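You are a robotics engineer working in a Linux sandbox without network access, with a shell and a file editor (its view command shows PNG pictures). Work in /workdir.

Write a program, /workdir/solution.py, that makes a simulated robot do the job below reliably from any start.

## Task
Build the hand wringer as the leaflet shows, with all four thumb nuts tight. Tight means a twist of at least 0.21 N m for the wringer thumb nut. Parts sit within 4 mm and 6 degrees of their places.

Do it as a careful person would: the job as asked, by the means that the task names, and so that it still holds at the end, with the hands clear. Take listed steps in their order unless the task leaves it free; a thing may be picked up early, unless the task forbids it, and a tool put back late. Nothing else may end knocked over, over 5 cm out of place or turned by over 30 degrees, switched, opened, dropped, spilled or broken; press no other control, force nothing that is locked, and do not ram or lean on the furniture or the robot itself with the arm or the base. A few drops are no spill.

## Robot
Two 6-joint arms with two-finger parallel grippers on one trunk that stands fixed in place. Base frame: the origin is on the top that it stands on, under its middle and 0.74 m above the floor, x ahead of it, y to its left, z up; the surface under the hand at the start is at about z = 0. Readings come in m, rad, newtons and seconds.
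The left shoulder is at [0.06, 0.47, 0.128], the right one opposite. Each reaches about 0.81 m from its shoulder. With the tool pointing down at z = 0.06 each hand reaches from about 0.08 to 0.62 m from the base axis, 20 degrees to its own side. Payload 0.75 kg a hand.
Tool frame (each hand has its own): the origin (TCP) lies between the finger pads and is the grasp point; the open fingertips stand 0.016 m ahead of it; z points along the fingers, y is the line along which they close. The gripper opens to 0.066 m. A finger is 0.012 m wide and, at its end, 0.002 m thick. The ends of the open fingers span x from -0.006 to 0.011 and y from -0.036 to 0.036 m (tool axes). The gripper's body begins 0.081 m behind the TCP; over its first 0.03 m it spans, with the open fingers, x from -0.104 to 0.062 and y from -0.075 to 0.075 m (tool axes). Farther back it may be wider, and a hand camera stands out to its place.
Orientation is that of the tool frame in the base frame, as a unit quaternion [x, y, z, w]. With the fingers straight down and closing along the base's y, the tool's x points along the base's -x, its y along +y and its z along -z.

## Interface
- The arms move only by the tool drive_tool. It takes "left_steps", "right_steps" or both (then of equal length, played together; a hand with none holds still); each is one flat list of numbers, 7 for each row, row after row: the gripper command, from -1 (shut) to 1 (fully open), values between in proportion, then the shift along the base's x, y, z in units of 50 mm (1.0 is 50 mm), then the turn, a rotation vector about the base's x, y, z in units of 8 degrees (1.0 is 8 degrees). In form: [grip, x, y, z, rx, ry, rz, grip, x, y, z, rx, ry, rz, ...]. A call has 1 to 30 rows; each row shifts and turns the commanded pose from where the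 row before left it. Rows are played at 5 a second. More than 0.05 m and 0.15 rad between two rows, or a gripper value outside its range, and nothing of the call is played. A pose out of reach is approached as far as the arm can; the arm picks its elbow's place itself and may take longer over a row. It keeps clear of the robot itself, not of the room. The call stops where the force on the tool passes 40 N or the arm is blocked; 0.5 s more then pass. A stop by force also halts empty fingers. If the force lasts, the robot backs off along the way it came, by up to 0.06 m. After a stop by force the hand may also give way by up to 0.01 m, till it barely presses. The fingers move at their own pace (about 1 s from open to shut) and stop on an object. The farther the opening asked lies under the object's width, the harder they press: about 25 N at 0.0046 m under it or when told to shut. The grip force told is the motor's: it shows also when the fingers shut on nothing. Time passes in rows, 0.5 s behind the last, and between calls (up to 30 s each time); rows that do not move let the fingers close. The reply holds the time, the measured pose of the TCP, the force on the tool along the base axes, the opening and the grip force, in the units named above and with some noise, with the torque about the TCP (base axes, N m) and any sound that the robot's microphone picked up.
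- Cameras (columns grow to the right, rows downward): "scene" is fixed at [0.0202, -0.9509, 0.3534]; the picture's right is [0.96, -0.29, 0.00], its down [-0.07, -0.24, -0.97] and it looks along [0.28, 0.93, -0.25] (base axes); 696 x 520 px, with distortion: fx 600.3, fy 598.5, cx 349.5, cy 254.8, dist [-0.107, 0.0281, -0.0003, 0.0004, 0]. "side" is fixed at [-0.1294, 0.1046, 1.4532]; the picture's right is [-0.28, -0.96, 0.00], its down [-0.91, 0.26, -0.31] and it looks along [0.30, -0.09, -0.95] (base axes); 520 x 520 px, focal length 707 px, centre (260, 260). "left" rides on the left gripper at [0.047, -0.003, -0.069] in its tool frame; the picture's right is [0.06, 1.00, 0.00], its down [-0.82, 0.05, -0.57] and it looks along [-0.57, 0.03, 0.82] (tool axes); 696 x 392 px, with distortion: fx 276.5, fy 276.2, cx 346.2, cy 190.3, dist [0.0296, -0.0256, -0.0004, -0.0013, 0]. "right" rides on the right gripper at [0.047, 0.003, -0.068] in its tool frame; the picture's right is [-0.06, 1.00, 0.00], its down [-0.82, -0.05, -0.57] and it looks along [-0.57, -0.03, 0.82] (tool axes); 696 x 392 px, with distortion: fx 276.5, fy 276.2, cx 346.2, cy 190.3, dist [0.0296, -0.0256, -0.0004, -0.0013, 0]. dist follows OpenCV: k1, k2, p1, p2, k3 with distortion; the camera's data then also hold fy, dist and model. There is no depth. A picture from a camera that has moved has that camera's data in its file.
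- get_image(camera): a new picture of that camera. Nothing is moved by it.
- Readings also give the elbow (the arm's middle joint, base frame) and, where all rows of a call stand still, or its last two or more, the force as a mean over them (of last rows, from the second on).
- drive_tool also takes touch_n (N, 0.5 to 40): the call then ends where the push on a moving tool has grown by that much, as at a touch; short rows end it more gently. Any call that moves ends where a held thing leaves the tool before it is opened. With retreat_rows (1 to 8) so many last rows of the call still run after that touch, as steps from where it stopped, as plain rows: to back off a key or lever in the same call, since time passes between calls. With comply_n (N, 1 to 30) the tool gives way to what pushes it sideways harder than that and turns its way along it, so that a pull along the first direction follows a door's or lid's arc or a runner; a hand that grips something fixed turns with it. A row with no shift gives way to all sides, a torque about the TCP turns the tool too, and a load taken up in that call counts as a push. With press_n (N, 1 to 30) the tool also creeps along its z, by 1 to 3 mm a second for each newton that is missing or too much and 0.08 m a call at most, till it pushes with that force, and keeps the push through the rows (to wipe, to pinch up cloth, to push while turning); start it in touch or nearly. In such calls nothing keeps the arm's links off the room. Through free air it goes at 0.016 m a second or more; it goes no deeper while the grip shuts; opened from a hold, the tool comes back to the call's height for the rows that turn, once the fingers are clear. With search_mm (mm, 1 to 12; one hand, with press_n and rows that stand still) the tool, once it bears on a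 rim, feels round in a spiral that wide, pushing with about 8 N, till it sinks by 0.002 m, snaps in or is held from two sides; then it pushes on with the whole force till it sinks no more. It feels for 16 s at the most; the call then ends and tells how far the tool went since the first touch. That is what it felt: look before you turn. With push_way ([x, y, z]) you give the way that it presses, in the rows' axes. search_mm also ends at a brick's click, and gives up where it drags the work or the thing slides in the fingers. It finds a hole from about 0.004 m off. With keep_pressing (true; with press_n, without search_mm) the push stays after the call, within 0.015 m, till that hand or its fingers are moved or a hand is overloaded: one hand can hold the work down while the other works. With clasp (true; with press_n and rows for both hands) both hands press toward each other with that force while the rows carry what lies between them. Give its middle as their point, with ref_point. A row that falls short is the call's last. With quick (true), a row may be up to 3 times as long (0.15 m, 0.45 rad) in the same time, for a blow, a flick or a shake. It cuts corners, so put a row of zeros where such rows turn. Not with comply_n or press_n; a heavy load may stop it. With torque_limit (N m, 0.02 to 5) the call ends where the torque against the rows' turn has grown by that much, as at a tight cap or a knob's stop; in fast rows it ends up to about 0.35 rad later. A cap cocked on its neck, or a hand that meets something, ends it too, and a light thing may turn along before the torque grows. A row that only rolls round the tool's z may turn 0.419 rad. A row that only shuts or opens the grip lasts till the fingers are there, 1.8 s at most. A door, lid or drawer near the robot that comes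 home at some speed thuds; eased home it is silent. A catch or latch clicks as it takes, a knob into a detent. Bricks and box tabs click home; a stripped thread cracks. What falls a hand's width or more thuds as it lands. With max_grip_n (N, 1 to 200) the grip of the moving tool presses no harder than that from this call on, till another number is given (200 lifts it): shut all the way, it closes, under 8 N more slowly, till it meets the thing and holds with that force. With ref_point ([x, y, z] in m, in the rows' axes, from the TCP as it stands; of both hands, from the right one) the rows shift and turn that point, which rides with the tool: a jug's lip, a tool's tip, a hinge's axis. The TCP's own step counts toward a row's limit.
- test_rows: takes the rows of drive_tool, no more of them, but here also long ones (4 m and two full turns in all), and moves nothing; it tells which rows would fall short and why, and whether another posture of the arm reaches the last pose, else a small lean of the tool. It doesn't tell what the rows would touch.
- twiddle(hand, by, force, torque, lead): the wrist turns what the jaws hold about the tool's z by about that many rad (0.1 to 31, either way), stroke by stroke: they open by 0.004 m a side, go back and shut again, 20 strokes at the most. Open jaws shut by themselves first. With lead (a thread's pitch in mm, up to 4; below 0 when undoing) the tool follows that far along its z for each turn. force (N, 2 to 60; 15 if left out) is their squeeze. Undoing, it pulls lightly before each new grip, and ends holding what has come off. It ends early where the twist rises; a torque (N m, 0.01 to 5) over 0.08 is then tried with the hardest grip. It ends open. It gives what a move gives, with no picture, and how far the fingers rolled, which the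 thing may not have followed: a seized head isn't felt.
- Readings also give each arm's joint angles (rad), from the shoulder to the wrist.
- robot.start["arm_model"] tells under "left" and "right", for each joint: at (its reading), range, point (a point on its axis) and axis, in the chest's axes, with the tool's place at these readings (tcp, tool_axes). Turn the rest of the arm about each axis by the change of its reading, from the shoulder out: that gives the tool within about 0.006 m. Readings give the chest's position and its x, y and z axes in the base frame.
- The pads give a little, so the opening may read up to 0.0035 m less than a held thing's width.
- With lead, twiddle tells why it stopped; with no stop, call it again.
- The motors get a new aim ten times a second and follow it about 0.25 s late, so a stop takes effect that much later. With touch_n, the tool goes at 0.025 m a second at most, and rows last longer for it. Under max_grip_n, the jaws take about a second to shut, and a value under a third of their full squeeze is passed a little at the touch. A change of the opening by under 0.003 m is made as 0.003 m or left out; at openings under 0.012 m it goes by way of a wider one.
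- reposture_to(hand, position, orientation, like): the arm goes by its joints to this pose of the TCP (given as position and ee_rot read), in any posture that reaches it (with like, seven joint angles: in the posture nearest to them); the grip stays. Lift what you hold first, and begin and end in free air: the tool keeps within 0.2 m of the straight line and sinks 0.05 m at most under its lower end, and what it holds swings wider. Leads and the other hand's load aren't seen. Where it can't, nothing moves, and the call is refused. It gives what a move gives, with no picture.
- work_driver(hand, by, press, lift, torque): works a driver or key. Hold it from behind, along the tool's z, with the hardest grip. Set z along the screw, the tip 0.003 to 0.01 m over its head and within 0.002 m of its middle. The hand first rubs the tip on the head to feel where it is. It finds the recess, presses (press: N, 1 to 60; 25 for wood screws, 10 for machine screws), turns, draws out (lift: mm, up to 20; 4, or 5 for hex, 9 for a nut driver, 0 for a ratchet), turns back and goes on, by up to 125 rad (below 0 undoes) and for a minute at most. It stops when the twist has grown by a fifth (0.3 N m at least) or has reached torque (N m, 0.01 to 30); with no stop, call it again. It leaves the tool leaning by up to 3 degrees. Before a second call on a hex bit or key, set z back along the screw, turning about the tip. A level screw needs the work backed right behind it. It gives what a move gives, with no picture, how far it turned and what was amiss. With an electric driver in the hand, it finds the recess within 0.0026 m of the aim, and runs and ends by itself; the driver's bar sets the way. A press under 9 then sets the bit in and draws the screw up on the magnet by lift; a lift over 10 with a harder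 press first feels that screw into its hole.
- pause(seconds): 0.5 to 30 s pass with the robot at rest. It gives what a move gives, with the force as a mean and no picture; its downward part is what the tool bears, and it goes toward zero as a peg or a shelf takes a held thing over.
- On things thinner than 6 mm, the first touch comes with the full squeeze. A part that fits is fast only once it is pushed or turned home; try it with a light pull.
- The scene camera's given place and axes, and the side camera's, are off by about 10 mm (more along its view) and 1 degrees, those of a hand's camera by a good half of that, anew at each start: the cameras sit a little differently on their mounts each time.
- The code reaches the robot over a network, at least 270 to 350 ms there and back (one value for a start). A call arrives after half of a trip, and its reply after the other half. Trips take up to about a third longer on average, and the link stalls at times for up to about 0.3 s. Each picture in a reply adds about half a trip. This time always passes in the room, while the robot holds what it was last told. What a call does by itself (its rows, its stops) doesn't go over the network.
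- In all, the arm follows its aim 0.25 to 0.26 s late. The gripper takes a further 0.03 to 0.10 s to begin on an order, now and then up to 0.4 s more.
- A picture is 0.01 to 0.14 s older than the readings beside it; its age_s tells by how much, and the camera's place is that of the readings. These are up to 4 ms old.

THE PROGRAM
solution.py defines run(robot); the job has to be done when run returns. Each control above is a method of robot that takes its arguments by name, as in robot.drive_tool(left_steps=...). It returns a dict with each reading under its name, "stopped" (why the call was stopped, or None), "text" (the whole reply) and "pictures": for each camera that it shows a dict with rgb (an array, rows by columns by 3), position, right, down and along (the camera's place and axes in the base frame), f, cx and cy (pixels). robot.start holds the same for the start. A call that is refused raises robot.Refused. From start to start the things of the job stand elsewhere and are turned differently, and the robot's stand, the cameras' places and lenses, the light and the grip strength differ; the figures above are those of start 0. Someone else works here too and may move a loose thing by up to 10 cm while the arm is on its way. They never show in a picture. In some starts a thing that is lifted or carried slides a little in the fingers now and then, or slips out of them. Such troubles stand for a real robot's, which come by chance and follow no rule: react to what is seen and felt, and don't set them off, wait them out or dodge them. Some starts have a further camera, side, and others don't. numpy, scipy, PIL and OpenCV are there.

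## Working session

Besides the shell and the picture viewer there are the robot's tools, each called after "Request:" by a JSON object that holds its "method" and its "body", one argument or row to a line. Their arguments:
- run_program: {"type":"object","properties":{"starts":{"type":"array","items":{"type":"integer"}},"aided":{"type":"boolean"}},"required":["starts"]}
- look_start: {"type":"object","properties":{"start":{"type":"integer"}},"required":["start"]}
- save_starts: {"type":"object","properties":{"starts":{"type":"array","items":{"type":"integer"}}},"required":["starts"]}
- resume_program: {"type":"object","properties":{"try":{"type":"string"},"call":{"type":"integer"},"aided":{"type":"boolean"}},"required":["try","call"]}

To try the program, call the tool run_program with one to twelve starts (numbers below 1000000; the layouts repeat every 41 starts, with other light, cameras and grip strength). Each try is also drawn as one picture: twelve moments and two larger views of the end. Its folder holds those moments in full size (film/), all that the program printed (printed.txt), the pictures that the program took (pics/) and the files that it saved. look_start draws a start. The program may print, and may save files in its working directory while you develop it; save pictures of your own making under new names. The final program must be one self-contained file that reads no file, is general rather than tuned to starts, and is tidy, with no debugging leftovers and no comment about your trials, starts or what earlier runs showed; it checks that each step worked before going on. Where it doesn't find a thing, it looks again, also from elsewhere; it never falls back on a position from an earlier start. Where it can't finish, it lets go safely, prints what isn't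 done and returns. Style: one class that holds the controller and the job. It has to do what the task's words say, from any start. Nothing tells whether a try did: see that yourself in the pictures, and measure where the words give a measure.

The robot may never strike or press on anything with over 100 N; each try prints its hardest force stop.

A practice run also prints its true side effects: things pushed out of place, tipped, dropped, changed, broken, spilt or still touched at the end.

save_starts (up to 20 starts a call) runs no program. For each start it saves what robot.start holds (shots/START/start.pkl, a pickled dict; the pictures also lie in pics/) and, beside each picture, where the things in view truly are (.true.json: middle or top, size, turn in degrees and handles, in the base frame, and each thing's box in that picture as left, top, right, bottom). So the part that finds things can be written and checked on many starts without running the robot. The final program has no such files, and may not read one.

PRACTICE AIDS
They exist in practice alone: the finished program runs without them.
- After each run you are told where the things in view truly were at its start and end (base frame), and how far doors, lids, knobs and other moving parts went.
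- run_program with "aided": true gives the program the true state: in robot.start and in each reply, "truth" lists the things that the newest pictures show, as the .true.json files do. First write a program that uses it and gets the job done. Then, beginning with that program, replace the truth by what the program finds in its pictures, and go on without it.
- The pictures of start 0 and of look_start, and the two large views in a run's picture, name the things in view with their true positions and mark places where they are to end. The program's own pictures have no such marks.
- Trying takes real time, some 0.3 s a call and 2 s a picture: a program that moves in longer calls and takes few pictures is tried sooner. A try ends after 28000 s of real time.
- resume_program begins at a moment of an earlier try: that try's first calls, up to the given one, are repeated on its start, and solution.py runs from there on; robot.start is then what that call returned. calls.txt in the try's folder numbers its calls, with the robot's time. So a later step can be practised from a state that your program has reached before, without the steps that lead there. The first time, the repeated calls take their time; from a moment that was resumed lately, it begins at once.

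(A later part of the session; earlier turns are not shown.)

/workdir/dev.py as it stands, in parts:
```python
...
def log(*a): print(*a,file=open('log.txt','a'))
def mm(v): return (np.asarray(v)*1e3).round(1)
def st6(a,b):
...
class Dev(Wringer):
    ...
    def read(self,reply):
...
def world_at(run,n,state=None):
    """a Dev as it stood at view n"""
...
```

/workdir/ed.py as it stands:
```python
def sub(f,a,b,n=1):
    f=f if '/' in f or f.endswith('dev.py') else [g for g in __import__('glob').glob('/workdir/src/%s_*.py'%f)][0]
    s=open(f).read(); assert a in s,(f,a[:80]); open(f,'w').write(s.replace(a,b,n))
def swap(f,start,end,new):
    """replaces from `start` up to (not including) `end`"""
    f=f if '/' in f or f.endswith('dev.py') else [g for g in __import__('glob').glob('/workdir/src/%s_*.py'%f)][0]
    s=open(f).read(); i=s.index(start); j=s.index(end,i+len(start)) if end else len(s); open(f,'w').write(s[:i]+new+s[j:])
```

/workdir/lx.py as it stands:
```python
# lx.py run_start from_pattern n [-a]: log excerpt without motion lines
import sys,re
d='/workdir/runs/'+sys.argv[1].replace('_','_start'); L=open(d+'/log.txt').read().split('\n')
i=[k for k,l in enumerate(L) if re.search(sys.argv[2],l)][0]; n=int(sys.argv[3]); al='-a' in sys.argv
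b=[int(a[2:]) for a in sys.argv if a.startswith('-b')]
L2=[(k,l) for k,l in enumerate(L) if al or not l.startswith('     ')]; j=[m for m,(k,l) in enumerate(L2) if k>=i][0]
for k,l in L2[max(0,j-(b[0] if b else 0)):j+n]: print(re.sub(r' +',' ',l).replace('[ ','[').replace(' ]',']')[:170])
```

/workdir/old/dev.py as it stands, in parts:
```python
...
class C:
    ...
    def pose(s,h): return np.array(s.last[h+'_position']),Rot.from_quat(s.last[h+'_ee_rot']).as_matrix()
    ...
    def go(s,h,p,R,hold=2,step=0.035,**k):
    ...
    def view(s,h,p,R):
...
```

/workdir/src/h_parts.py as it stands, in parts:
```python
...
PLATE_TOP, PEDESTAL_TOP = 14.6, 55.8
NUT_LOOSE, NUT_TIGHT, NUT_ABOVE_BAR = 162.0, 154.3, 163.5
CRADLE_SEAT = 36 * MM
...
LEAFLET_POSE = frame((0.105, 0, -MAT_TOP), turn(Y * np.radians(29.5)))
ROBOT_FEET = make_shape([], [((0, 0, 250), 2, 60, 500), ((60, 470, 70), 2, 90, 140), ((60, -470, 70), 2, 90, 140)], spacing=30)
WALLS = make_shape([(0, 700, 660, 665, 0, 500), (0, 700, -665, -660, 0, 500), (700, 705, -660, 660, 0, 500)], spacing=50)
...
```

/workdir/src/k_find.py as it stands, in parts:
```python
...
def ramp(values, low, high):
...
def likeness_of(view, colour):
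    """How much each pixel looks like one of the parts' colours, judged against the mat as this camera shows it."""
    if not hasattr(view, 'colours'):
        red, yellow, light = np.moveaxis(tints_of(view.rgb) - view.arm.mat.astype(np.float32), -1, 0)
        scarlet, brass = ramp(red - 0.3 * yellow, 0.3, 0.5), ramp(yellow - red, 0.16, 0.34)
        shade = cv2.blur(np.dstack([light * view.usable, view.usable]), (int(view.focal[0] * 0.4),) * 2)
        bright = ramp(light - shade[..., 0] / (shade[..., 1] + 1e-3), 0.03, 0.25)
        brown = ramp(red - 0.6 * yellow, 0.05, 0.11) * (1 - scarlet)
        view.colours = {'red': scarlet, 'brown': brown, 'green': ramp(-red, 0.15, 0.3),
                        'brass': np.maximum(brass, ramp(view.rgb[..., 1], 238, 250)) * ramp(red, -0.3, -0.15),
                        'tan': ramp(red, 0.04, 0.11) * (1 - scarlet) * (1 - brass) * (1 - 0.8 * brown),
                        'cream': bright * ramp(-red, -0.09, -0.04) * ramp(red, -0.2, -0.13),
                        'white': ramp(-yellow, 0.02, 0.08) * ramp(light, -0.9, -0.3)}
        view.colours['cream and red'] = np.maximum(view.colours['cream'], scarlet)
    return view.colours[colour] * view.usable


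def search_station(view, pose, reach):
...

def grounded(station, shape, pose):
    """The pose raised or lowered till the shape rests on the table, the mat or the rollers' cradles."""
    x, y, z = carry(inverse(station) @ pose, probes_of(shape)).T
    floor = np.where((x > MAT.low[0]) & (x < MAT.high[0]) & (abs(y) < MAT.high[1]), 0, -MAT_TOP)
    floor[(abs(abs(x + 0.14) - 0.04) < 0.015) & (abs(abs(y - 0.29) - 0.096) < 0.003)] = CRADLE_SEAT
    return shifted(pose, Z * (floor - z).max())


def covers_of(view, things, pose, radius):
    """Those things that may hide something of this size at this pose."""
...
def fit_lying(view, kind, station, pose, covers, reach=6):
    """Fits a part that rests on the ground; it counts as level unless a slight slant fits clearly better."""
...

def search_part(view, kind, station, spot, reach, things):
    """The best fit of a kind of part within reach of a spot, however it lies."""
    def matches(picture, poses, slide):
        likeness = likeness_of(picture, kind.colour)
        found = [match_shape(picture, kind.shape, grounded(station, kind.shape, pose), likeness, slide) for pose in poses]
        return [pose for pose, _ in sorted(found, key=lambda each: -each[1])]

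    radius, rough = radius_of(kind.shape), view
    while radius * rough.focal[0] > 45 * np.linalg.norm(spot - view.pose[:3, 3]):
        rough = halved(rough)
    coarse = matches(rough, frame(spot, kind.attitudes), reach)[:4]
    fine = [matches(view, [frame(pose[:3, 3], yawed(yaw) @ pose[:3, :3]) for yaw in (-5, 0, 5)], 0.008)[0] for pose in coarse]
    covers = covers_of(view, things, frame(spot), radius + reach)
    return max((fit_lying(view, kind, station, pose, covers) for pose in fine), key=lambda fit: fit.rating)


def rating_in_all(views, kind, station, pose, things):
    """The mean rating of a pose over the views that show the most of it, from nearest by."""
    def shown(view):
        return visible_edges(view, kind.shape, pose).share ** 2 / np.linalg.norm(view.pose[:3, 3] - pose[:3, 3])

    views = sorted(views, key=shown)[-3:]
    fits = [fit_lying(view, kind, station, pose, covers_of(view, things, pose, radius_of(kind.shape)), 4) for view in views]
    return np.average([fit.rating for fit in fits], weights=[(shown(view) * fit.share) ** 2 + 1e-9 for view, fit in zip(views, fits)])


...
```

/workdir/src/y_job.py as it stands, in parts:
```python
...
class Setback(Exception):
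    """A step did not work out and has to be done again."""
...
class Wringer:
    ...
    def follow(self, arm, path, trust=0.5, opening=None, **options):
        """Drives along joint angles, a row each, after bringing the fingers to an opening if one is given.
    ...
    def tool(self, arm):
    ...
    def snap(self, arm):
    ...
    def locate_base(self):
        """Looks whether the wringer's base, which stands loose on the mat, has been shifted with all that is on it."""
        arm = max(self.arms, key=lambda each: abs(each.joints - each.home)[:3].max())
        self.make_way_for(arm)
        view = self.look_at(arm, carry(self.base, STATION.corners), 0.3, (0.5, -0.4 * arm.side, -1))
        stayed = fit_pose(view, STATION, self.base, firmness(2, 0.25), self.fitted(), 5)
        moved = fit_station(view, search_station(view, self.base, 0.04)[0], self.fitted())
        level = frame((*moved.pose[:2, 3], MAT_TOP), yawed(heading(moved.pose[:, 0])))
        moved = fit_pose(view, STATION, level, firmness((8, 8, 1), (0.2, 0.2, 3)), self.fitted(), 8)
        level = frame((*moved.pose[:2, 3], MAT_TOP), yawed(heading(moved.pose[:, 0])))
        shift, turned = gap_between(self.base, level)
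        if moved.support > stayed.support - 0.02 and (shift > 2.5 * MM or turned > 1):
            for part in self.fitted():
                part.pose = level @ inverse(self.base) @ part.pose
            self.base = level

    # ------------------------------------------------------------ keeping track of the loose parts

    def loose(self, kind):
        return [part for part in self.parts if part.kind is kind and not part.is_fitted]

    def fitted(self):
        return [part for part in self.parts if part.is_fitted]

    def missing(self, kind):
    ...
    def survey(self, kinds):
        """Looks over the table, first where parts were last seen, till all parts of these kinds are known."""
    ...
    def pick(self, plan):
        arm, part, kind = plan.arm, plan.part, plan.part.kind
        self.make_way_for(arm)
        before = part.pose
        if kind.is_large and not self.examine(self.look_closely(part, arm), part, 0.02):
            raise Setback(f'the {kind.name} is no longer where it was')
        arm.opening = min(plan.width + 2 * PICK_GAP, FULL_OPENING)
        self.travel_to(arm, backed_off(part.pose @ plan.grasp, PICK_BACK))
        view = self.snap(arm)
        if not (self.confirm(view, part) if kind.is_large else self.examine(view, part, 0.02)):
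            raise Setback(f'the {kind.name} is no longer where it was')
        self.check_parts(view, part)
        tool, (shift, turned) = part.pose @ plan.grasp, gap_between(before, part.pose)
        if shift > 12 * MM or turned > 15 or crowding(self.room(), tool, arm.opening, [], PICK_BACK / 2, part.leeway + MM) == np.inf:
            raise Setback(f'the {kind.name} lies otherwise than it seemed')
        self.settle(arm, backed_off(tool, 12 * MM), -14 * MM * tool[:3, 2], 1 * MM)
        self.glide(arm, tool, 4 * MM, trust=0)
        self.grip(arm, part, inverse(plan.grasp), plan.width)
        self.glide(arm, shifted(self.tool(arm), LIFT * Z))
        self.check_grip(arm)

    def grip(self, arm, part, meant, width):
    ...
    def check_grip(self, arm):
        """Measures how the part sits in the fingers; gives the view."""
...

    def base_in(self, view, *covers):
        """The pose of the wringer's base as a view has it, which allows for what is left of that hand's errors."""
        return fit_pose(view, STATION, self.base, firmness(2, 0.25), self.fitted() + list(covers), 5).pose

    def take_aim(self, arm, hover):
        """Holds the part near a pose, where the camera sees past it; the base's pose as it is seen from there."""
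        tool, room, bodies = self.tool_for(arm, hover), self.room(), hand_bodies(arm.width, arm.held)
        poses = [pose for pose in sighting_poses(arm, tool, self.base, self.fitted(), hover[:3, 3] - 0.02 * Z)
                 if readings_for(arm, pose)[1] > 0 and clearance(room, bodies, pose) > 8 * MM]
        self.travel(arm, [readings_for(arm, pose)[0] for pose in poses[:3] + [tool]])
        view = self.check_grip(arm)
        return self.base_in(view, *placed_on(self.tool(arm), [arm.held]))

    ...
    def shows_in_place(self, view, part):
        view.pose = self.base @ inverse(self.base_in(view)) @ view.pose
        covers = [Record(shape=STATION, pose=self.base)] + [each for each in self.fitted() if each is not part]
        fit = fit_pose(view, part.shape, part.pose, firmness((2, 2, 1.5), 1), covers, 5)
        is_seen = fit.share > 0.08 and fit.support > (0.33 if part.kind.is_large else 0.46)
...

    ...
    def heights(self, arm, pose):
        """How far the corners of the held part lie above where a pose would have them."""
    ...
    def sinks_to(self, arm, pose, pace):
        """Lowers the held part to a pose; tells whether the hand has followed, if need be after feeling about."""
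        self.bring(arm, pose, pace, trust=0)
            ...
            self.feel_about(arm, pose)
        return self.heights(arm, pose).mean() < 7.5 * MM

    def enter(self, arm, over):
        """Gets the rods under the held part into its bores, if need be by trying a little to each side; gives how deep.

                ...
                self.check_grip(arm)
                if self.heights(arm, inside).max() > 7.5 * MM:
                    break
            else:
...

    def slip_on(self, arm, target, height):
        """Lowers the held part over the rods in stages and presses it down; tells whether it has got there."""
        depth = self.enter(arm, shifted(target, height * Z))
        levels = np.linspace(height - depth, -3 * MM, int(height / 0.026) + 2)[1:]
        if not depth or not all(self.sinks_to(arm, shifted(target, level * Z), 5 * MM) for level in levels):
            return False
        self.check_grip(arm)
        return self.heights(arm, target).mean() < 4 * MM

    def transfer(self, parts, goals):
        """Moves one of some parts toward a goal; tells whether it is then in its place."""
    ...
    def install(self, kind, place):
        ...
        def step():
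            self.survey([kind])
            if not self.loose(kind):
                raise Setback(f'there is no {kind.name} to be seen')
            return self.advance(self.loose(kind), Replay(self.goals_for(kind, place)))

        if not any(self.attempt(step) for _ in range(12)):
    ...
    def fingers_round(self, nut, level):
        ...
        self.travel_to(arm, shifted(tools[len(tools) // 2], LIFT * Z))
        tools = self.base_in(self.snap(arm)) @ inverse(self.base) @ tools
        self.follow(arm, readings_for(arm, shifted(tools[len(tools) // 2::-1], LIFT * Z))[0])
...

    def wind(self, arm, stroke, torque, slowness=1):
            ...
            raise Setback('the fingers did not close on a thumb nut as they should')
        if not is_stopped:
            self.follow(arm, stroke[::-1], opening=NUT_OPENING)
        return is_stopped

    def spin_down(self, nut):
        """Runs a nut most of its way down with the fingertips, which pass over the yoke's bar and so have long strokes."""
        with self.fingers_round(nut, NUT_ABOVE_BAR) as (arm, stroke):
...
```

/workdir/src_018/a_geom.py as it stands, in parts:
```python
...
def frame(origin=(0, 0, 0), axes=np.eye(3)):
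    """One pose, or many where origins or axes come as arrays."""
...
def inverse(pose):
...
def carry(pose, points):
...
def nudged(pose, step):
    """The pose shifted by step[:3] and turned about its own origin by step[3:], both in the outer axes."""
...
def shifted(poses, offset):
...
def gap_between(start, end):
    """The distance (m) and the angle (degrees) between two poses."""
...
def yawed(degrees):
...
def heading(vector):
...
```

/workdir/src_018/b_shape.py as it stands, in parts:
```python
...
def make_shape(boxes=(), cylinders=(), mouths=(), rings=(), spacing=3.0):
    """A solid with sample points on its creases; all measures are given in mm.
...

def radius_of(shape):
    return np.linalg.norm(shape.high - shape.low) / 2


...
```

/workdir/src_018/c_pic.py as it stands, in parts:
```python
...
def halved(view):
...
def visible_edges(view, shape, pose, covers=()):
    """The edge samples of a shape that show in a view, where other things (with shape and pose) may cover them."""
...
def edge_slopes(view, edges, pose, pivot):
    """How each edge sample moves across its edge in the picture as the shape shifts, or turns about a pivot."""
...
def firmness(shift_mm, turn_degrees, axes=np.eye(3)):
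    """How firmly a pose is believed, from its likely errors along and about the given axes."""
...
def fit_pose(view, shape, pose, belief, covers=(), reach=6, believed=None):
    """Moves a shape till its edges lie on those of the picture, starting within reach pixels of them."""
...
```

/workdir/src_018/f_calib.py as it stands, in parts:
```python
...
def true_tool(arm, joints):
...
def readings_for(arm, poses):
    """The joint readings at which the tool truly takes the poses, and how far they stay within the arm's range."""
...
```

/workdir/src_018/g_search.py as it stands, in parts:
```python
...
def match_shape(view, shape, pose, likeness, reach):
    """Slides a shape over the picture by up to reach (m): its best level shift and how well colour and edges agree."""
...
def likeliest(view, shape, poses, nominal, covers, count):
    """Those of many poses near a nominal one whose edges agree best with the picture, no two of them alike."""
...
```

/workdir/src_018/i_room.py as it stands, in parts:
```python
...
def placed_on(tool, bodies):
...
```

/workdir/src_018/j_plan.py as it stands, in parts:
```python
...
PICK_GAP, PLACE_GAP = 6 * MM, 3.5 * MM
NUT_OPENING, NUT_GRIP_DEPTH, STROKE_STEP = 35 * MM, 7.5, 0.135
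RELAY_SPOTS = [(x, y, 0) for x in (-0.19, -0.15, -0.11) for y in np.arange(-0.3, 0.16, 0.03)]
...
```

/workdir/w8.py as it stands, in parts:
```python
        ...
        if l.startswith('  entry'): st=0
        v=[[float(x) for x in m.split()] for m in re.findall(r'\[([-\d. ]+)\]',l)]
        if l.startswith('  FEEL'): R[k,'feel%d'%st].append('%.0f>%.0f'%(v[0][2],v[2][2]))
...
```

```bash
cd /workdir; sed -i "s/^        v=\[\[float/        if l.startswith('NOTE'): continue\n        v=[[float/" w8.py; python w8.py 018
```

```text
drip lowFalse 1 13.4
drip lowTrue 12 5.2 4.2 4.0 3.3 3.2 2.4 1.7 -1.0 -1.9 -1.9 -1.9 -2.2
drive lowTrue 13 3.2 2.7 2.3 2.2 1.4 1.1 1.0 0.9 0.8 0.8 0.8 0.4 0.0
pressure lowFalse 5 8.1 7.4 6.9 4.7 4.6
pressure lowTrue 12 5.3 4.9 1.6 1.3 1.2 1.0 1.0 0.8 0.6 0.3 0.1 0.0
rubber entFalse 6 9.7 9.2 8.8 8.0 7.6 6.6
rubber entTrue 57 6.0 6.0 5.5 5.4 5.3 4.7 4.5 4.4 4.2 4.1 3.9 3.5 3.4 3.1 2.9 2.8
rubber feel1 7 8>8 8>0 7>6 22>22 15>0 12>12 12>-1
rubber lowFalse 12 49.3 48.8 48.4 47.6 47.2 46.2 23.4 18.8 4.5 4.1 3.7 3.5
rubber lowTrue 42 3.2 2.5 2.4 1.7 1.6 1.5 1.5 1.2 0.9 0.9 0.8 0.7 0.6 0.6 0.1 0.1
short entTrue 28 3.6 2.7 2.4 1.9 1.6 1.4 1.2 1.1 0.7 0.6 0.5 0.2 0.2 0.1 0.1 -0.0
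short feel0 3 9>-1 10>-1 10>-1
short feel1 9 9>9 9>2 8>8 8>8 8>3 7>2 7>2 12>-0 10>10
short lowFalse 4 6.7 5.8 5.7 5.1
short lowTrue 24 1.4 1.1 1.0 0.8 0.8 0.7 0.7 0.5 0.5 0.3 0.2 0.1 -0.1 -0.1 -0.2 -0.3
tall entTrue 25 2.3 1.9 1.9 1.6 1.4 1.1 1.1 0.8 0.6 0.6 0.5 0.5 0.5 0.3 0.3 0.2
tall feel0 2 10>-1 10>-0
tall feel1 4 8>3 10>10 10>-1 10>-1
tall lowFalse 1 6.5
tall lowTrue 24 1.1 0.9 0.9 0.8 0.8 0.6 0.4 0.4 0.3 0.2 0.2 0.2 -0.0 -0.0 -0.0 -0.2
thumb entTrue 35 5.8 3.3 2.5 2.4 2.4 2.1 2.0 1.7 1.6 1.4 1.2 1.1 1.0 0.8 0.7 0.6
thumb feel0 9 9>-0 9>-0 6>-2 12>2 12>12 12>12 11>-1 10>-0 10>-0
thumb lowTrue 35 2.8 2.0 1.5 1.4 0.9 0.8 0.7 0.7 0.7 0.6 0.3 0.1 0.0 0.0 -0.0 -0.1
yoke entTrue 9 1.2 0.8 0.6 0.5 0.2 0.1 -0.3 -0.3 -1.9
yoke feel0 2 7>7 7>-2
yoke lowTrue 9 1.1 -0.1 -0.1 -0.9 -1.0 -1.5 -1.6 -2.4 -2.6
```

```bash
cd /workdir; python - <<'E'
from ed import *
sub('y',"        return self.heights(arm, pose).mean() < 7.5 * MM","        return self.heights(arm, pose).mean() < 6.5 * MM")
sub('y',"if self.heights(arm, inside).max() > 7.5 * MM:","if self.heights(arm, inside).max() > 7 * MM:")
swap('y',"    def slip_on(self, arm, target, height):","        self.check_grip(arm)\n        return self.heights(arm, target).mean() < 4",'''    def slip_on(self, arm, target, height):
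        """Lowers the held part over the rods in stages and presses it down; tells whether it has got there.

        A bearing block keeps to the outer side of its play, so as to pass the roller's shoulder."""
        depth = self.enter(arm, shifted(target, height * Z))
        outward = 1.3 * MM * Y * np.sign((target - self.base)[1, 3]) * any(arm.held.part.kind is each for each in (TALL_BLOCK, SHORT_BLOCK))
        levels = np.linspace(height - depth, -3 * MM, int(height / 0.026) + 2)[1:]
        if not depth or not all(self.sinks_to(arm, shifted(target, outward + level * Z), 5 * MM) for level in levels):
            return False
''')
# ---- nuts
sub('h',"162.0, 154.3, 163.5","162.0, 154.3, 163.0")
sub('j',"35 * MM, 7.5, 0.135","35 * MM, 6.5, 0.135")
sub('y',"""        if not is_stopped:
            self.follow(arm, stroke[::-1], opening=NUT_OPENING)
        return is_stopped""","""        if not is_stopped:
            raised = readings_for(arm, shifted(true_tool(arm, stroke[::-1]), 4 * MM * Z))[0]
            self.follow(arm, [*raised, stroke[0]], opening=NUT_OPENING)
            if gap_between(self.tool(arm), true_tool(arm, stroke[0]))[0] > 6 * MM:
                raise Setback('the fingers have strayed from a thumb nut')
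        return is_stopped""")
E
cat src/f_calib.py; grep -A1 -h WIND runs/018_start9/log.txt | head -5;  grep -B1 -h WIND runs/018_start{9,14}/log.txt | grep ' t=' | sed 's/.*err \[//; s/\].*//' | awk '{x+=$1*$1;y+=$2*$2;z+=$3*$3;m+=$3;n++; if($3<lo)lo=$3; if($3>hi)hi=$3} END{print sqrt(x/n),sqrt(y/n),sqrt(z/n),m/n,lo,hi,n}'
```

```text
# ---------------------------------------------------------------- where the hands truly are

# An arm's errors: offsets of its joints (rad), how they bend under torque (rad / N m), and a step of the camera's mount.
ERROR_SPREAD = np.r_[0.01, 0.01, 0.012, 0.03, 0.03, 0.05, 1e-6, 0.001, 0.0015, 0.004, 0.004, 1e-6,
                     [0.5 * MM] * 3, [0.005] * 3]


def true_joints(arm, joints, errors):
    return joints + errors[:6] + errors[6:12] * gravity_torques(arm, joints)


def true_tool(arm, joints):
    return linkage(arm, true_joints(arm, joints, arm.errors)).tool


def readings_for(arm, poses):
    """The joint readings at which the tool truly takes the poses, and how far they stay within the arm's range."""
    wanted, spare = joints_for(arm, poses)
    joints = wanted - (true_joints(arm, wanted, arm.errors) - wanted)
    within = np.minimum(joints - arm.limits[:, 0], arm.limits[:, 1] - joints).min(-1) - 0.03
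    return joints, np.min([spare, within, joints[..., 2] - arm.bend - 0.38], axis=0)


def find_bias(views):
    """Where the pictures' data have the camera on the tool, and by how much the readings of position lie off these data."""
    slopes = np.concatenate([np.c_[view.reading[:3, :3], np.eye(3)] for view in views] + [0.3 * np.eye(6)[3:]])
    offsets = np.concatenate([view.stated[:3, 3] - view.reading[:3, 3] for view in views] + [np.zeros(3)])
    return np.split(np.linalg.lstsq(slopes, offsets, rcond=None)[0], 2)


def camera_mount(arm, errors):
    """The camera's pose on the tool; the step turns it about the fingertips, whose place in the picture is well known."""
    return frame(errors[12:15], turn(errors[15:18])) @ arm.mount


def make_sighting(arm, view, fit):
    """What a fit of the station in one view tells about the arm."""
    back = np.kron(np.eye(2), view.pose[:3, :3].T)
    firm = back @ fit.firmness @ back.T
    firm = firm @ np.linalg.inv(np.eye(6) + np.linalg.inv(firmness(0.6, 0.08)) @ firm)
    values, vectors = np.linalg.eigh((firm + firm.T) / 2)
    return Record(arm=arm, joints=view.joints, seen=inverse(view.pose) @ fit.pose,
                  root=(vectors * np.sqrt(np.maximum(values, 0))).T)


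def calibrate(arms, sightings, station):
    """Fits both arms' errors and the station's place to all sightings; returns the station's pose."""
    spread = np.r_[ERROR_SPREAD, ERROR_SPREAD, 0.1, 0.1, 0.1]

    def placed(values):
        return frame((values[36], values[37], MAT_TOP), turn(Z * values[38]))

    def misfits(values):
        rows = [(values - np.r_[np.zeros(36), start[36:]]) / spread]
        for arm, errors in zip(arms, (values[:18], values[18:36])):
            own = [each for each in sightings if each.arm is arm]
            if own:
                tools = linkage(arm, true_joints(arm, np.array([each.joints for each in own]), errors)).tool
                expected = np.linalg.inv(tools @ camera_mount(arm, errors)) @ placed(values)
                steps = step_between(expected, np.array([each.seen for each in own]))
                rows.append(np.einsum('nij,nj->ni', np.array([each.root for each in own]), steps).ravel())
        return np.concatenate(rows)

    start = np.r_[arms[0].errors, arms[1].errors, station[:2, 3], np.radians(heading(station[:, 0]))]
    values = least_squares(misfits, start, x_scale=spread, loss='soft_l1', f_scale=2.5, max_nfev=12).x
    arms[0].errors, arms[1].errors = values[:18], values[18:36]
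    return placed(values)


  WIND n19 lim 0.20 False ang -0 f0 [-0.02, -0.1, -0.09]
     r t=1119 #491 n18 err [ 0.5  0.5 -0.3] [-0.2  5.6 -8.8 -0.6  5.2 -2.5] [ -6.3 -12.4  -0.3] w26.4 
--
  WIND n19 lim 0.20 False ang -0 f0 [-0.06, -0.06, -0.11]
     r t=1130 #493 n18 err [ 0.   0.5 -0.7] [-0.4  2.2 -2.2  2.4  0.2 -5.4] [ -7.1 -12.7   0.4] w26.7 
1.11002 2.19465 0.816188 -0.0716981 -3. 1.8 159
```

```bash
cd /workdir; python - <<'E'
from ed import *
sub('b',"""def radius_of(shape):""",'''def joined(shape, others):
    """A shape together with other things, which are shifted but not turned in its frame."""
    others = [(shape, 0 * Z)] + [(each.shape, each.pose[:3, 3]) for each in others]
    return make_shape([(box + offset).T.ravel() / MM for each, offset in others for box in each.boxes],
                      [((centre + offset) / MM, axis, radius / MM, 2 * half / MM)
                       for each, offset in others for centre, axis, radius, half in each.cylinders], spacing=shape.spacing / MM)


def radius_of(shape):''')
sub('k',"""def grounded(station, shape, pose):""",'''def fit_standing(view, shape, pose, covers):
    """The fit of a shape that has slid about on the mat, from many starts round a pose and round the best match of colour."""
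    steps = [np.r_[x, y, 0, 0, 0, np.radians(yaw)] for x, y, yaw in product(*[np.arange(-6, 7) * 4 * MM] * 2, np.arange(-9, 10, 1.5))]
    starts = [start for rough in (pose, search_station(view, pose, 0.1)[0])
              for start in likeliest(view, shape, np.array([nudged(rough, step) for step in steps]), rough, covers, 3)]
    return max((fit_pose(view, shape, start, firmness((6, 6, 1.5), (0.25, 0.25, 2)), covers, 8) for start in starts),
               key=lambda fit: fit.support)


def grounded(station, shape, pose):''')
swap('y',"        stayed = fit_pose(view, STATION, self.base","    # ------------------------------------------------------------ keeping track",'''        shape, nuts = self.built()
        stayed, moved = fit_pose(view, shape, self.base, firmness(0.7, 0.25), nuts, 5), fit_standing(view, shape, self.base, nuts)
        level = frame((*moved.pose[:2, 3], MAT_TOP), yawed(heading(moved.pose[:, 0])))
        shift, turned = gap_between(self.base, level)
        if moved.support > max(stayed.support, 0.4) and (shift > 2.5 * MM or turned > 1):
            for part in self.fitted():
                part.pose = level @ inverse(self.base) @ part.pose
            self.base = level

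    def built(self):
        """The shape of the wringer as far as it is built, and apart from it the nuts, whose height changes."""
        parts = [Record(shape=part.shape, pose=inverse(self.base) @ part.pose) for part in self.fitted() if part.kind is not NUT]
        return joined(STATION, parts), [part for part in self.fitted() if part.kind is NUT]

''')
E
cat > w9.py <<'E'
from dev import *
import glob,re,time
for d in sorted(glob.glob('runs/018_start*')):
    n=0
    for l in open(d+'/log.txt'):
        if l.startswith('     view'): n=int(l.split()[1])
        if l.startswith('NOTE base'):
            w,A,v=world_at(d[5:],n); t=time.time()
            for p in w.fitted():
                k=np.linalg.norm(p.kind.places[:,:3,3]-(inverse(w.base)@p.pose)[:3,3],axis=1).argmin(); p.pose=w.base@p.kind.places[k]
            shape,nuts=w.built(); st=fit_pose(v,shape,w.base,firmness(.7,.25),nuts,5); mv=fit_standing(v,shape,w.base,nuts); t=time.time()-t
            tb=sorted([t_ for t_ in v.truth if 'tall' in t_['name'] and t_['centre'][2]>.07],key=lambda t:t['centre'][1])
            T=''
            if len(tb)==2: lo,hi=(np.array(x['centre']) for x in tb); T=st6(w.base,frame((lo+hi)/2*(1,1,0)+MAT_TOP*Z,yawed(heading(hi-lo)-90)))
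            far=fit_standing(v,shape,nudged(w.base,np.r_[.04,-.05,0,0,0,.1]),nuts)
            print(d[14:],n,len(w.fitted()),'stay %.2f moved %.2f'%(st.support,mv.support),st6(w.base,mv.pose),'T',T,'far %.2f %.0f'%(far.support,1e3*gap_between(far.pose,mv.pose)[0]),'%.1fs'%t)
E
python w9.py | sed 's/  */ /g'
```

```text
14 22 0 stay 0.68 moved 0.68 [-0.7 0.3 -0.4] [0.1 0.3 0. ] T far 0.68 0 2.0s
14 142 16 stay 0.47 moved 0.57 [ 1.7 -0.6 -0.4] [0.1 0.2 2. ] T [ 5.3 -0. 0. ] [0. 0. 2.2] far 0.25 41 2.7s
14 153 16 stay 0.35 moved 0.57 [ 1.9 -2.9 -0.5] [-0.2 0.2 2.1] T [ 5.3 -2. 0. ] [0. 0. 2.7] far 0.25 28 2.9s
21 97 8 stay 0.62 moved 0.62 [ 0.1 -1.5 -0.3] [-0.3 -0. -0.1] T [-4.2 6.7 0. ] [0. 0. 1.] far 0.62 0 3.1s
21 141 9 stay 0.59 moved 0.59 [-0. -1.1 0.6] [-0.1 0.1 -0.1] T [-4.2 7.2 0. ] [0. 0. 1.] far 0.59 0 3.0s
25 74 4 stay 0.60 moved 0.60 [ 0.7 -0.5 -0.9] [-0.1 -0.1 0.1] T [-0.6 8. 0. ] [0. 0. 0.5] far 0.60 0 3.1s
25 142 13 stay 0.54 moved 0.55 [1. 0. 0.3] [-0.1 -0.3 -0. ] T [-0.6 7. 0. ] [0. 0. 0.5] far 0.26 67 3.3s
25 161 15 stay 0.56 moved 0.58 [2.2 0.8 0.5] [-0.3 -0.5 -0.1] T [-0.6 7. 0. ] [0. 0. 0.5] far 0.25 30 3.0s
4 87 7 stay 0.59 moved 0.60 [ 0.4 0.1 -0.1] [0.1 0.1 0.1] T [0.1 4. 0. ] [0. 0. 0.6] far 0.59 0 3.1s
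5 125 14 stay 0.53 moved 0.53 [-0.1 -1.2 -0.6] [0.2 0.1 0.2] T [-0.8 0.8 0. ] [0. 0. 0.5] far 0.21 37 3.5s
7 110 9 stay 0.57 moved 0.57 [-0.1 0.2 0.7] [ 0.1 0.1 -0.3] T [2.3 0.5 0. ] [ 0. 0. -0.3] far 0.57 0 3.2s
```

```bash
cd /workdir; cat > w10.py <<'E'
from dev import *
import glob,re,time
for d in ('runs/018_start9','runs/018_start14'):
    on=False; L=open(d+'/log.txt').read().split('\n')
    for i,l in enumerate(L):
        if l.startswith('STATE spin'): on=True
        if on and l.startswith('     view') and not L[i+1].startswith(('  inplace','NOTE')):
            n=int(l.split()[1]); w,A,v=world_at(d[5:],n)
            nut=min([p for p in w.fitted() if p.kind is NUT],key=lambda p:np.linalg.norm(p.pose[:3,3]-v.tool[:3,3])); o=[]
            shape,nuts=w.built()
            for s,c in ((STATION,w.fitted()),(shape,nuts)):
                f=fit_pose(v,s,w.base,firmness(2,.25),c,5)
                e=visible_edges(v,s,w.base,c); sl=edge_slopes(v,e,w.base,nut.pose[:3,3]); sd=np.sqrt(np.diag(np.linalg.inv(sl.T*e.weights*.1@sl+firmness(2,.25))))[:3]
                o+=['%.2f'%f.support,mm((f.pose@inverse(w.base)@nut.pose)[:3,3]-nut.pose[:3,3]),mm(sd),'|']
            print(d[14:],n,v.hand[0],*o)
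E
python w10.py | sed 's/  */ /g'; python w4.py
```

```text
9 135 r 0.61 [ 0.3 -0.4 -0.3] [0.6 0.7 1. ] | 0.54 [ 0.1 -0.1 -0.6] [0.4 0.2 0.6] |
9 136 l 0.50 [-0.1 0.5 -0.3] [0.4 0.3 0.8] | 0.45 [ 0.4 -0.2 -1.4] [0.3 0.2 0.5] |
9 137 l 0.73 [ 0.1 0.6 -0.9] [0.6 0.3 1.5] | 0.71 [ 0.2 0.7 -0.1] [0.4 0.3 1.3] |
9 138 r 0.81 [-0.2 -0.7 -0.2] [0.8 1. 1. ] | 0.62 [-0.7 -0.8 0.1] [0.3 0.4 0.6] |
9 139 r 0.65 [-0.4 0.9 -0.6] [0.3 0.5 1.3] | 0.59 [ 0.1 0.7 -1.8] [0.3 0.2 0.7] |
9 140 l 0.68 [-0.3 1. -0. ] [0.3 0.3 0.9] | 0.55 [-1.2 0.5 1.5] [0.4 0.3 1.2] |
9 141 l 0.60 [ 0.3 0.6 -1.6] [0.4 0.4 1.2] | 0.55 [-0. 0.8 -1.7] [0.3 0.2 0.6] |
9 142 r 0.61 [ 0.6 0.1 -0.9] [0.5 0.5 1. ] | 0.51 [ 0.6 0.1 -1.1] [0.3 0.2 0.6] |
9 143 r 0.58 [ 0.8 0.4 -1. ] [0.5 0.4 1. ] | 0.51 [ 0.3 -0.3 -0.1] [0.3 0.2 0.6] |
9 145 l 0.59 [-0.2 0.6 -1.9] [0.4 0.4 1.2] | 0.56 [-0.4 0.6 -2. ] [0.3 0.2 0.6] |
9 147 l 0.65 [-0.5 1. -0.7] [0.2 0.3 0.8] | 0.52 [ 0.1 0.7 -1.5] [0.3 0.3 1. ] |
9 149 r 0.65 [-0.4 0.9 -0.2] [0.3 0.4 1.3] | 0.60 [-0. 1. -1.9] [0.2 0.2 0.7] |
14 136 l 0.47 [-0.8 0.8 0.1] [0.4 0.3 0.8] | 0.56 [-0.7 0.3 0.4] [0.3 0.2 0.5] |
14 137 r 0.33 [ 0.1 1. -0.9] [0.7 0.7 1. ] | 0.42 [0.4 0.6 0.5] [0.3 0.3 0.6] |
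14 138 r 0.48 [-0. 0.7 -1.4] [0.3 0.3 0.7] | 0.60 [-1.2 0. 0.2] [0.2 0.2 0.4] |
14 139 l 0.33 [ 0.1 -0.2 0.3] [0.7 0.7 1.1] | 0.60 [-0.3 0.5 -2. ] [0.3 0.3 0.6] |
14 140 l 0.74 [-0.5 0.4 -0. ] [0.3 0.3 0.9] | 0.54 [-0.4 0.3 0.1] [0.3 0.3 0.9] |
14 141 r 0.65 [-0.6 0.5 -0.5] [0.5 0.4 1.1] | 0.55 [ 0.4 0.2 -1.5] [0.3 0.2 0.7] |
14 143 r 0.40 [ 0.4 -0.3 0.6] [0.3 0.3 0.8] | 0.34 [-0.2 -0.2 1.1] [0.3 0.2 0.5] |
14 144 l 0.52 [ 0.1 -1.4 -0. ] [0.5 0.5 1. ] | 0.58 [ 0. -0.5 -1.2] [0.3 0.3 0.6] |
14 145 l 0.54 [-0.2 -1.3 -0.2] [0.4 0.4 1. ] | 0.56 [ 0.2 -0.8 -0.7] [0.3 0.2 0.7] |
14 147 r 0.57 [ 1.2 -0.8 1.3] [0.3 0.3 0.7] | 0.49 [ 1.7 0. -0.3] [0.2 0.2 0.5] |
14 149 r 0.54 [ 0.7 -1.1 -1.6] [0.5 0.4 1.1] | 0.49 [ 1.1 -0.9 -0.6] [0.3 0.2 0.6] |
14 150 l 0.70 [-0.7 -0.7 -1.6] [0.3 0.3 0.8] | 0.57 [-0.5 -0.2 0.5] [0.3 0.2 0.8] |
14 152 r 0.59 [ 0.9 -1.2 -1. ] [0.4 0.3 1.1] | 0.52 [ 1. -1.1 -0.4] [0.3 0.2 0.7] |
14 154 r 0.21 [-0.1 -0.4 0.1] [0.3 0.2 0.5] | 0.18 [ 0.4 -0.5 0.5] [0.3 0.1 0.4] |
14 155 r 0.20 [-0.1 0.5 -1.1] [0.3 0.2 0.5] | 0.16 [-0.2 -0.7 0.9] [0.2 0.1 0.4] |
15 [547. 125.] d 0.38 rating 0.78 sup 0.80 share 1.00 [ 154.3 -132.3    9.6] hint 0.304 max 0.304
16 [288. 163.] d 0.30 rating 0.46 sup 0.39 share 0.93 [ 179.  -132.    20.3] hint 0.127 max 0.127
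17 [193.  95.] d 0.34 rating 0.21 sup 0.26 share 1.00 [ 176.6 -133.9   20.2] hint 0.092 max 0.209
18 [379.  48.] d 0.32 rating 0.42 sup 0.35 share 1.00 [ 178.  -154.1   20.3] hint 0.190 max 0.204
28 [268. 245.] d 0.32 rating 0.53 sup 0.50 share 1.00 [153.8 -99.3  42.1] hint 0.285 max 0.285
29 [216. 181.] d 0.33 rating 0.26 sup 0.26 share 0.53 [ 138.5 -130.6   10. ] hint 0.079 max 0.079
30 [408. 167.] d 0.30 rating 0.34 sup 0.28 share 0.69 [ 174.7 -141.4   20.3] hint 0.145 max 0.283
31 [292.  48.] d 0.32 rating 0.32 sup 0.29 share 1.00 [ 178.2 -139.    20.3] hint 0.096 max 0.172
32 [153.   7.] d 0.38 rating 0.28 sup 0.29 share 0.74 [ 178.2 -135.2   19.1] hint 0.128 max 0.176
33 [535.  32.] d 0.36 rating 0.45 sup 0.38 share 0.84 [ 168.  -125.4   40.9] hint 0.219 max 0.250
40 [311.  89.] d 0.31 rating 0.43 sup 0.38 share 1.00 [ 181.6 -138.7   23. ] hint 0.078 max 0.234
41 [170.  17.] d 0.37 rating 0.32 sup 0.38 share 0.80 [ 168.1 -133.7   16.3] hint 0.111 max 0.179
51 [246.  63.] d 0.34 rating 0.44 sup 0.37 share 1.00 [ 178.2 -132.7   48. ] hint 0.283 max 0.283
52 [351. 193.] d 0.30 rating 0.70 sup 0.74 share 1.00 [ 152.3 -131.2    9.9] hint 0.158 max 0.242
53 [340.  36.] d 0.33 rating 0.41 sup 0.65 share 0.94 [ 151.4 -131.7    9.8] hint 0.083 max 0.209
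54 [529.  94.] d 0.35 rating 0.34 sup 0.31 share 1.00 [ 158.2 -115.3   39.8] hint 0.225 max 0.259
```

View /tmp/o.png

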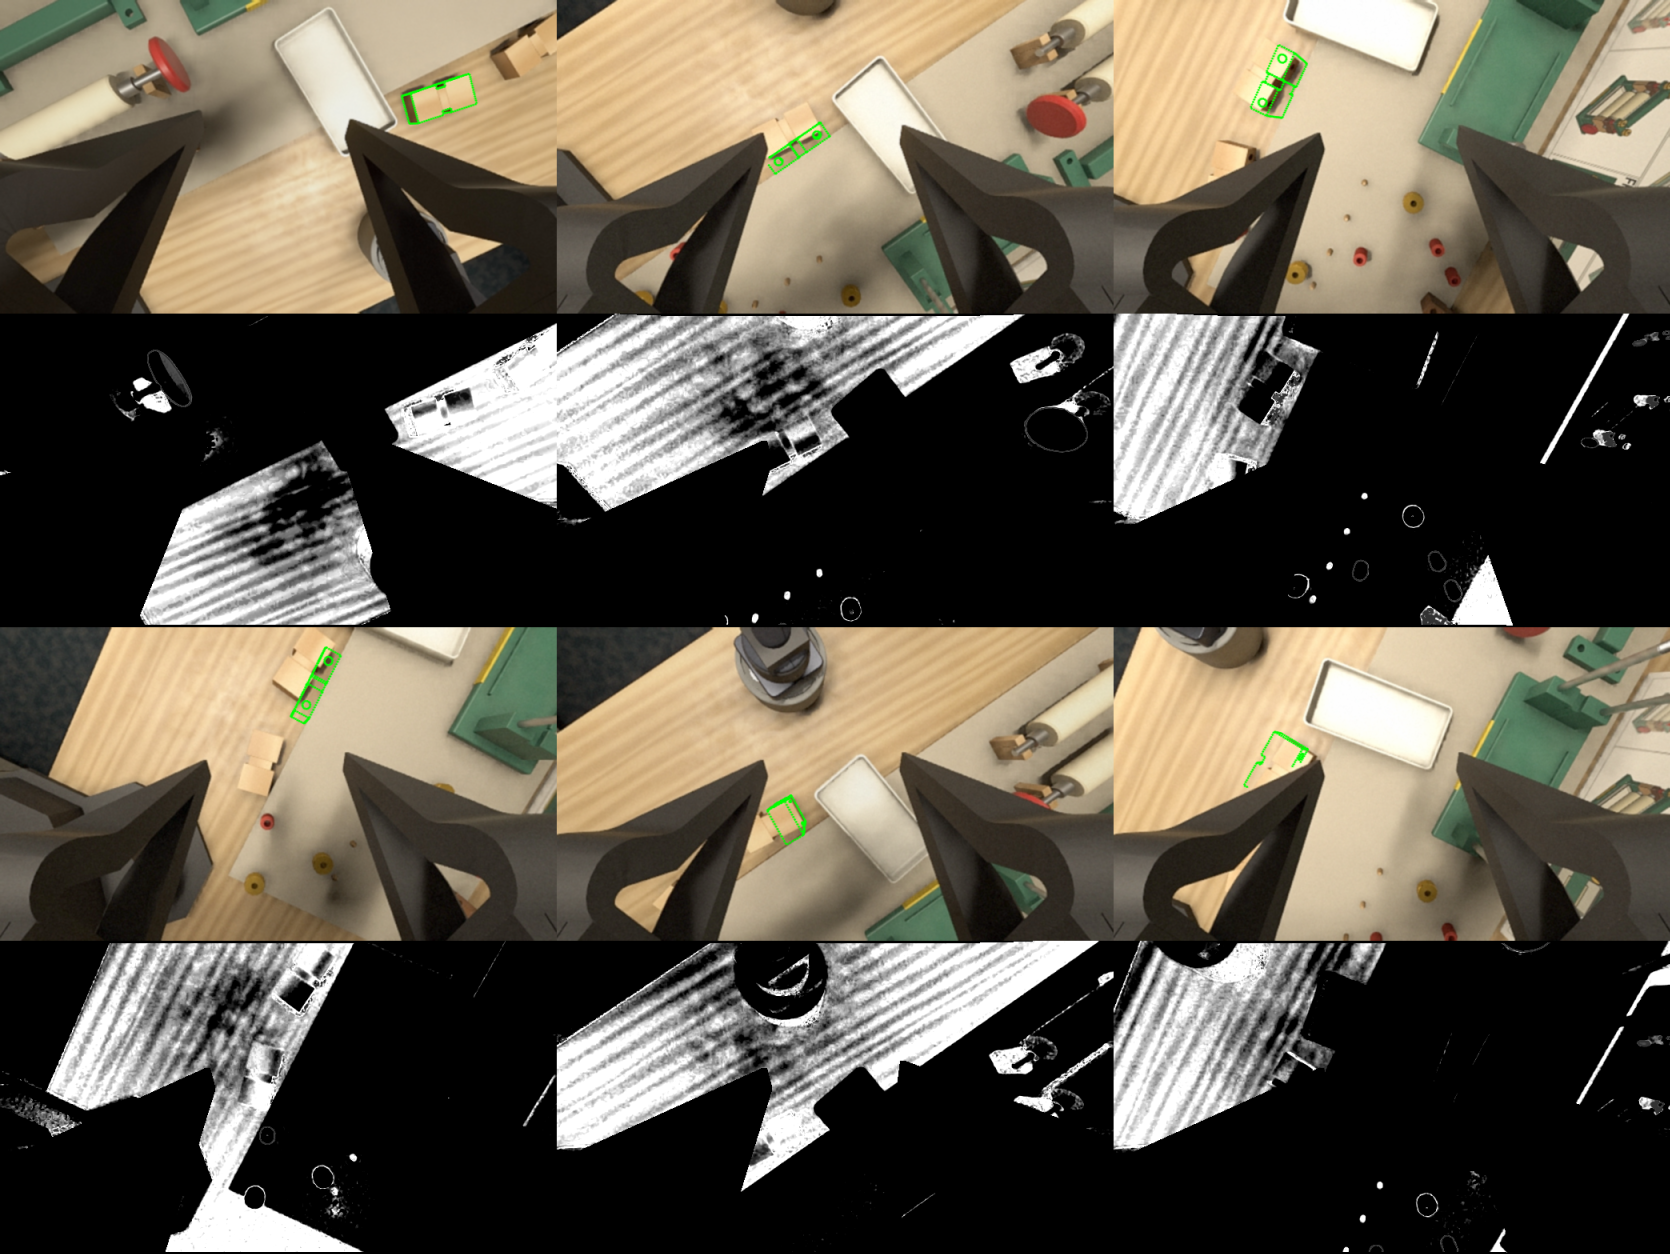

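```bash
cd /workdir; python - <<'E'
from ed import *
sub('k',"""'tan': ramp(red, 0.04, 0.11) * (1 - scarlet)""","""'tan': np.maximum(ramp(red, 0.04, 0.11), glaring) * (1 - scarlet)""")
sub('k',"""        view.colours = {'red'""","""        glaring = ramp(view.rgb[..., 0], 222, 238) * ramp(red, -0.04, 0)
        view.colours = {'red'""")
swap('k',"def search_part(view","def rating_in_all(",'''def search_part(view, kind, station, spot, reach, things):
    """The best fit of a kind of part within reach of a spot, however it lies.

    Beside the mat, where the wood has the colour of some parts, the edges alone get a second go."""
    def matches(picture, poses, slide, trust):
        likeness = trust * likeness_of(picture, kind.colour)
        found = [match_shape(picture, kind.shape, grounded(station, kind.shape, pose), likeness, slide) for pose in poses]
        return [pose for pose, _ in sorted(found, key=lambda each: -each[1])]

    radius, rough, fits = radius_of(kind.shape), view, []
    while radius * rough.focal[0] > 45 * np.linalg.norm(spot - view.pose[:3, 3]):
        rough = halved(rough)
    covers, place = covers_of(view, things, frame(spot), radius + reach), carry(inverse(station), spot)
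    is_well_on_mat = np.all((place > MAT.low + radius)[:2] & (place < MAT.high - radius)[:2])
    for trust in (1, 0):
        for pose in matches(rough, frame(spot, kind.attitudes), reach, trust)[:4]:
            pose = matches(view, [frame(pose[:3, 3], yawed(yaw) @ pose[:3, :3]) for yaw in (-5, 0, 5)], 0.008, trust)[0]
            fits.append(fit_lying(view, kind, station, pose, covers))
        best = max(fits, key=lambda fit: fit.rating)
        if best.rating > SURE or is_well_on_mat:
            break
    return best


''')
sub('h',"ROBOT_FEET = make_shape([], [((0, 0, 250), 2, 60, 500), ((60, 470, 70), 2, 90, 140), ((60, -470, 70), 2, 90, 140)], spacing=30)",
"""ROBOT_FEET = make_shape([], [((0, 0, 250), 2, 60, 500)] + [((60, y, z), 2, radius, length) for y in (470, -470)
                                                           for z, radius, length in ((70, 90, 140), (110, 112, 100))], spacing=30)""")
swap('y',"    def base_in(self, view, *covers):","    def take_aim(",'''    def base_in(self, view, shape, covers, least_support=0.28):
        """The pose of the wringer's base as a view has it, which allows for what is left of that hand's errors."""
        fit = fit_pose(view, shape, self.base, firmness(2, 0.25), covers, 5)
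        if fit.support < least_support:
            self.may_have_shifted = True
            raise Setback('the base of the wringer does not show where it was')
        return fit.pose

''')
sub('y',"return self.base_in(view, *placed_on(self.tool(arm), [arm.held]))","return self.base_in(view, STATION, self.fitted() + placed_on(self.tool(arm), [arm.held]))")
sub('y',"inverse(self.base_in(view)) @ view.pose","inverse(self.base_in(view, STATION, self.fitted(), 0)) @ view.pose")
sub('y',"self.base_in(self.snap(arm)) @","self.base_in(self.snap(arm), *self.built()) @")
sub('y',"""            self.survey([kind])
            if not self.loose(kind):
                raise""","""            if not self.loose(kind):
                self.survey([kind])
            if not self.loose(kind):
                raise""")
E
python w4.py; grep -n "OOR\|out of reach\|robot's body" runs/018_start19/log.txt | head -3 | cut -c1-400; python lx.py 018_19 'STATE thumb3' 14 -a | cut -c1-250
```

```text
15 [547. 125.] d 0.38 rating 0.80 sup 0.80 share 1.00 [ 154.3 -132.3    9.6] hint 0.308 max 0.308
16 [288. 163.] d 0.30 rating 0.77 sup 0.72 share 0.88 [ 153.  -132.1   10. ] hint 0.218 max 0.218
17 [193.  95.] d 0.34 rating 0.60 sup 0.63 share 1.00 [ 152.2 -132.4    9.6] hint 0.160 max 0.232
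18 [379.  48.] d 0.32 rating 0.83 sup 0.80 share 0.97 [ 151.8 -130.7    9.8] hint 0.303 max 0.303
28 [268. 245.] d 0.32 rating 0.85 sup 0.86 share 0.68 [ 153.4 -131.9   10.1] hint 0.285 max 0.285
29 [216. 181.] d 0.33 rating 0.56 sup 0.71 share 0.33 [ 152.6 -132.2   10. ] hint 0.224 max 0.224
30 [408. 167.] d 0.30 rating 0.74 sup 0.71 share 0.91 [ 152.3 -131.    10.1] hint 0.217 max 0.290
31 [292.  48.] d 0.32 rating 0.65 sup 0.67 share 0.97 [ 151.8 -131.6   10.1] hint 0.184 max 0.229
32 [153.   7.] d 0.38 rating 0.80 sup 0.78 share 0.60 [ 152.1 -132.3    9.8] hint 0.203 max 0.203
33 [535.  32.] d 0.36 rating 0.76 sup 0.74 share 0.91 [ 150.8 -130.    10.3] hint 0.325 max 0.325
40 [311.  89.] d 0.31 rating 0.59 sup 0.60 share 1.00 [ 152.2 -131.5    9.8] hint 0.183 max 0.236
41 [170.  17.] d 0.37 rating 0.77 sup 0.77 share 0.74 [ 152.  -132.1    9.9] hint 0.180 max 0.180
51 [246.  63.] d 0.34 rating 0.81 sup 0.82 share 1.00 [ 153.2 -131.3    9.4] hint 0.297 max 0.297
52 [351. 193.] d 0.30 rating 0.76 sup 0.74 share 1.00 [ 152.3 -131.2    9.9] hint 0.220 max 0.242
53 [340.  36.] d 0.33 rating 0.70 sup 0.65 share 0.94 [ 151.4 -131.7    9.8] hint 0.175 max 0.209
54 [529.  94.] d 0.35 rating 0.80 sup 0.80 share 1.00 [ 151.8 -130.2   10.5] hint 0.324 max 0.324
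524:  !! #367 None ["right hand out of reach, approached as far as the arm can: row 7 (row 7: the arm would meet the robot's body; short by 0.006 m and 0.0 rad)"]
526:  !! #368 None ["right hand out of reach, approached as far as the arm can: row 5 (row 5: the arm would meet the robot's body; short by 0.004 m and 0.0 rad)"]
528:  !! #369 None ["right hand out of reach, approached as far as the arm can: row 5 (row 5: the arm would meet the robot's body; short by 0.006 m and 0.0 rad)"]
STATE thumb3 call 509 t 1199 cpu 98
 plan thumb nut right cost 6.81 [198.5 -443.8 13.4] up [1. 0. 0.] lean 33 w28 cpu 2.2
 r t=1210 #511 n31 err [0.5 0.3 1.1] [0.4 2.3 -5.3 -0.4 7.4 3.7] [2.9 3. -1.7] w39.8 
 view 135 crept [-0. 0.7 -0.1]
 examine v135 thumb nut True 0.75 [-0.4 0. 0.] [0. 0. 0.1]
 !! #513 None ["right hand out of reach, approached as far as the arm can: row 7 (row 7: the arm would meet the robot's body; short by 0.004 m and 0.0 rad)"]
 r t=1213 #513 n7 err [-0.1 0.4 3.5] [2.4 -5.6 -7.6 2.4 19.9 -3.9] [-0.1 1.3 2.4] w39.8 
 r t=1215 #514 n6 err [1. -0.4 1.] [-1.1 -3. -1.7 -4.1 2.6 -0.3] [0.6 1. 2.9] w39.8 
 !! #515 None ["right hand out of reach, approached as far as the arm can: row 6 (row 6: the arm would meet the robot's body; short by 0.004 m and 0.0 rad)"]
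 r t=1217 #515 n6 err [0.4 1.4 4.3] [2.8 -11.2 -9.1 4.9 19.9 -8.9] [0.5 1.1 2.7] w39.8 
 !! #516 None ["right hand out of reach, approached as far as the arm can: row 5 (row 5: the arm would meet the robot's body; short by 0.004 m and 0.0 rad)"]
 r t=1219 #516 n5 err [0. 2. 3.3] [7.5 -12.5 -5. 4.6 12.4 1.6] [1.9 1.7 2.] w39.8 
 !! #517 None ["right hand out of reach, approached as far as the arm can: row 2 (row 2: the arm would meet the robot's body; short by 0.004 m and 0.0 rad)"]
 r t=1220 #517 n4 err [2.5 7.9 13.1] [20.6 -30.5 -35.2 19.8 63.4 -5.8] [0.8 1.5 0.9] w39.8 
```

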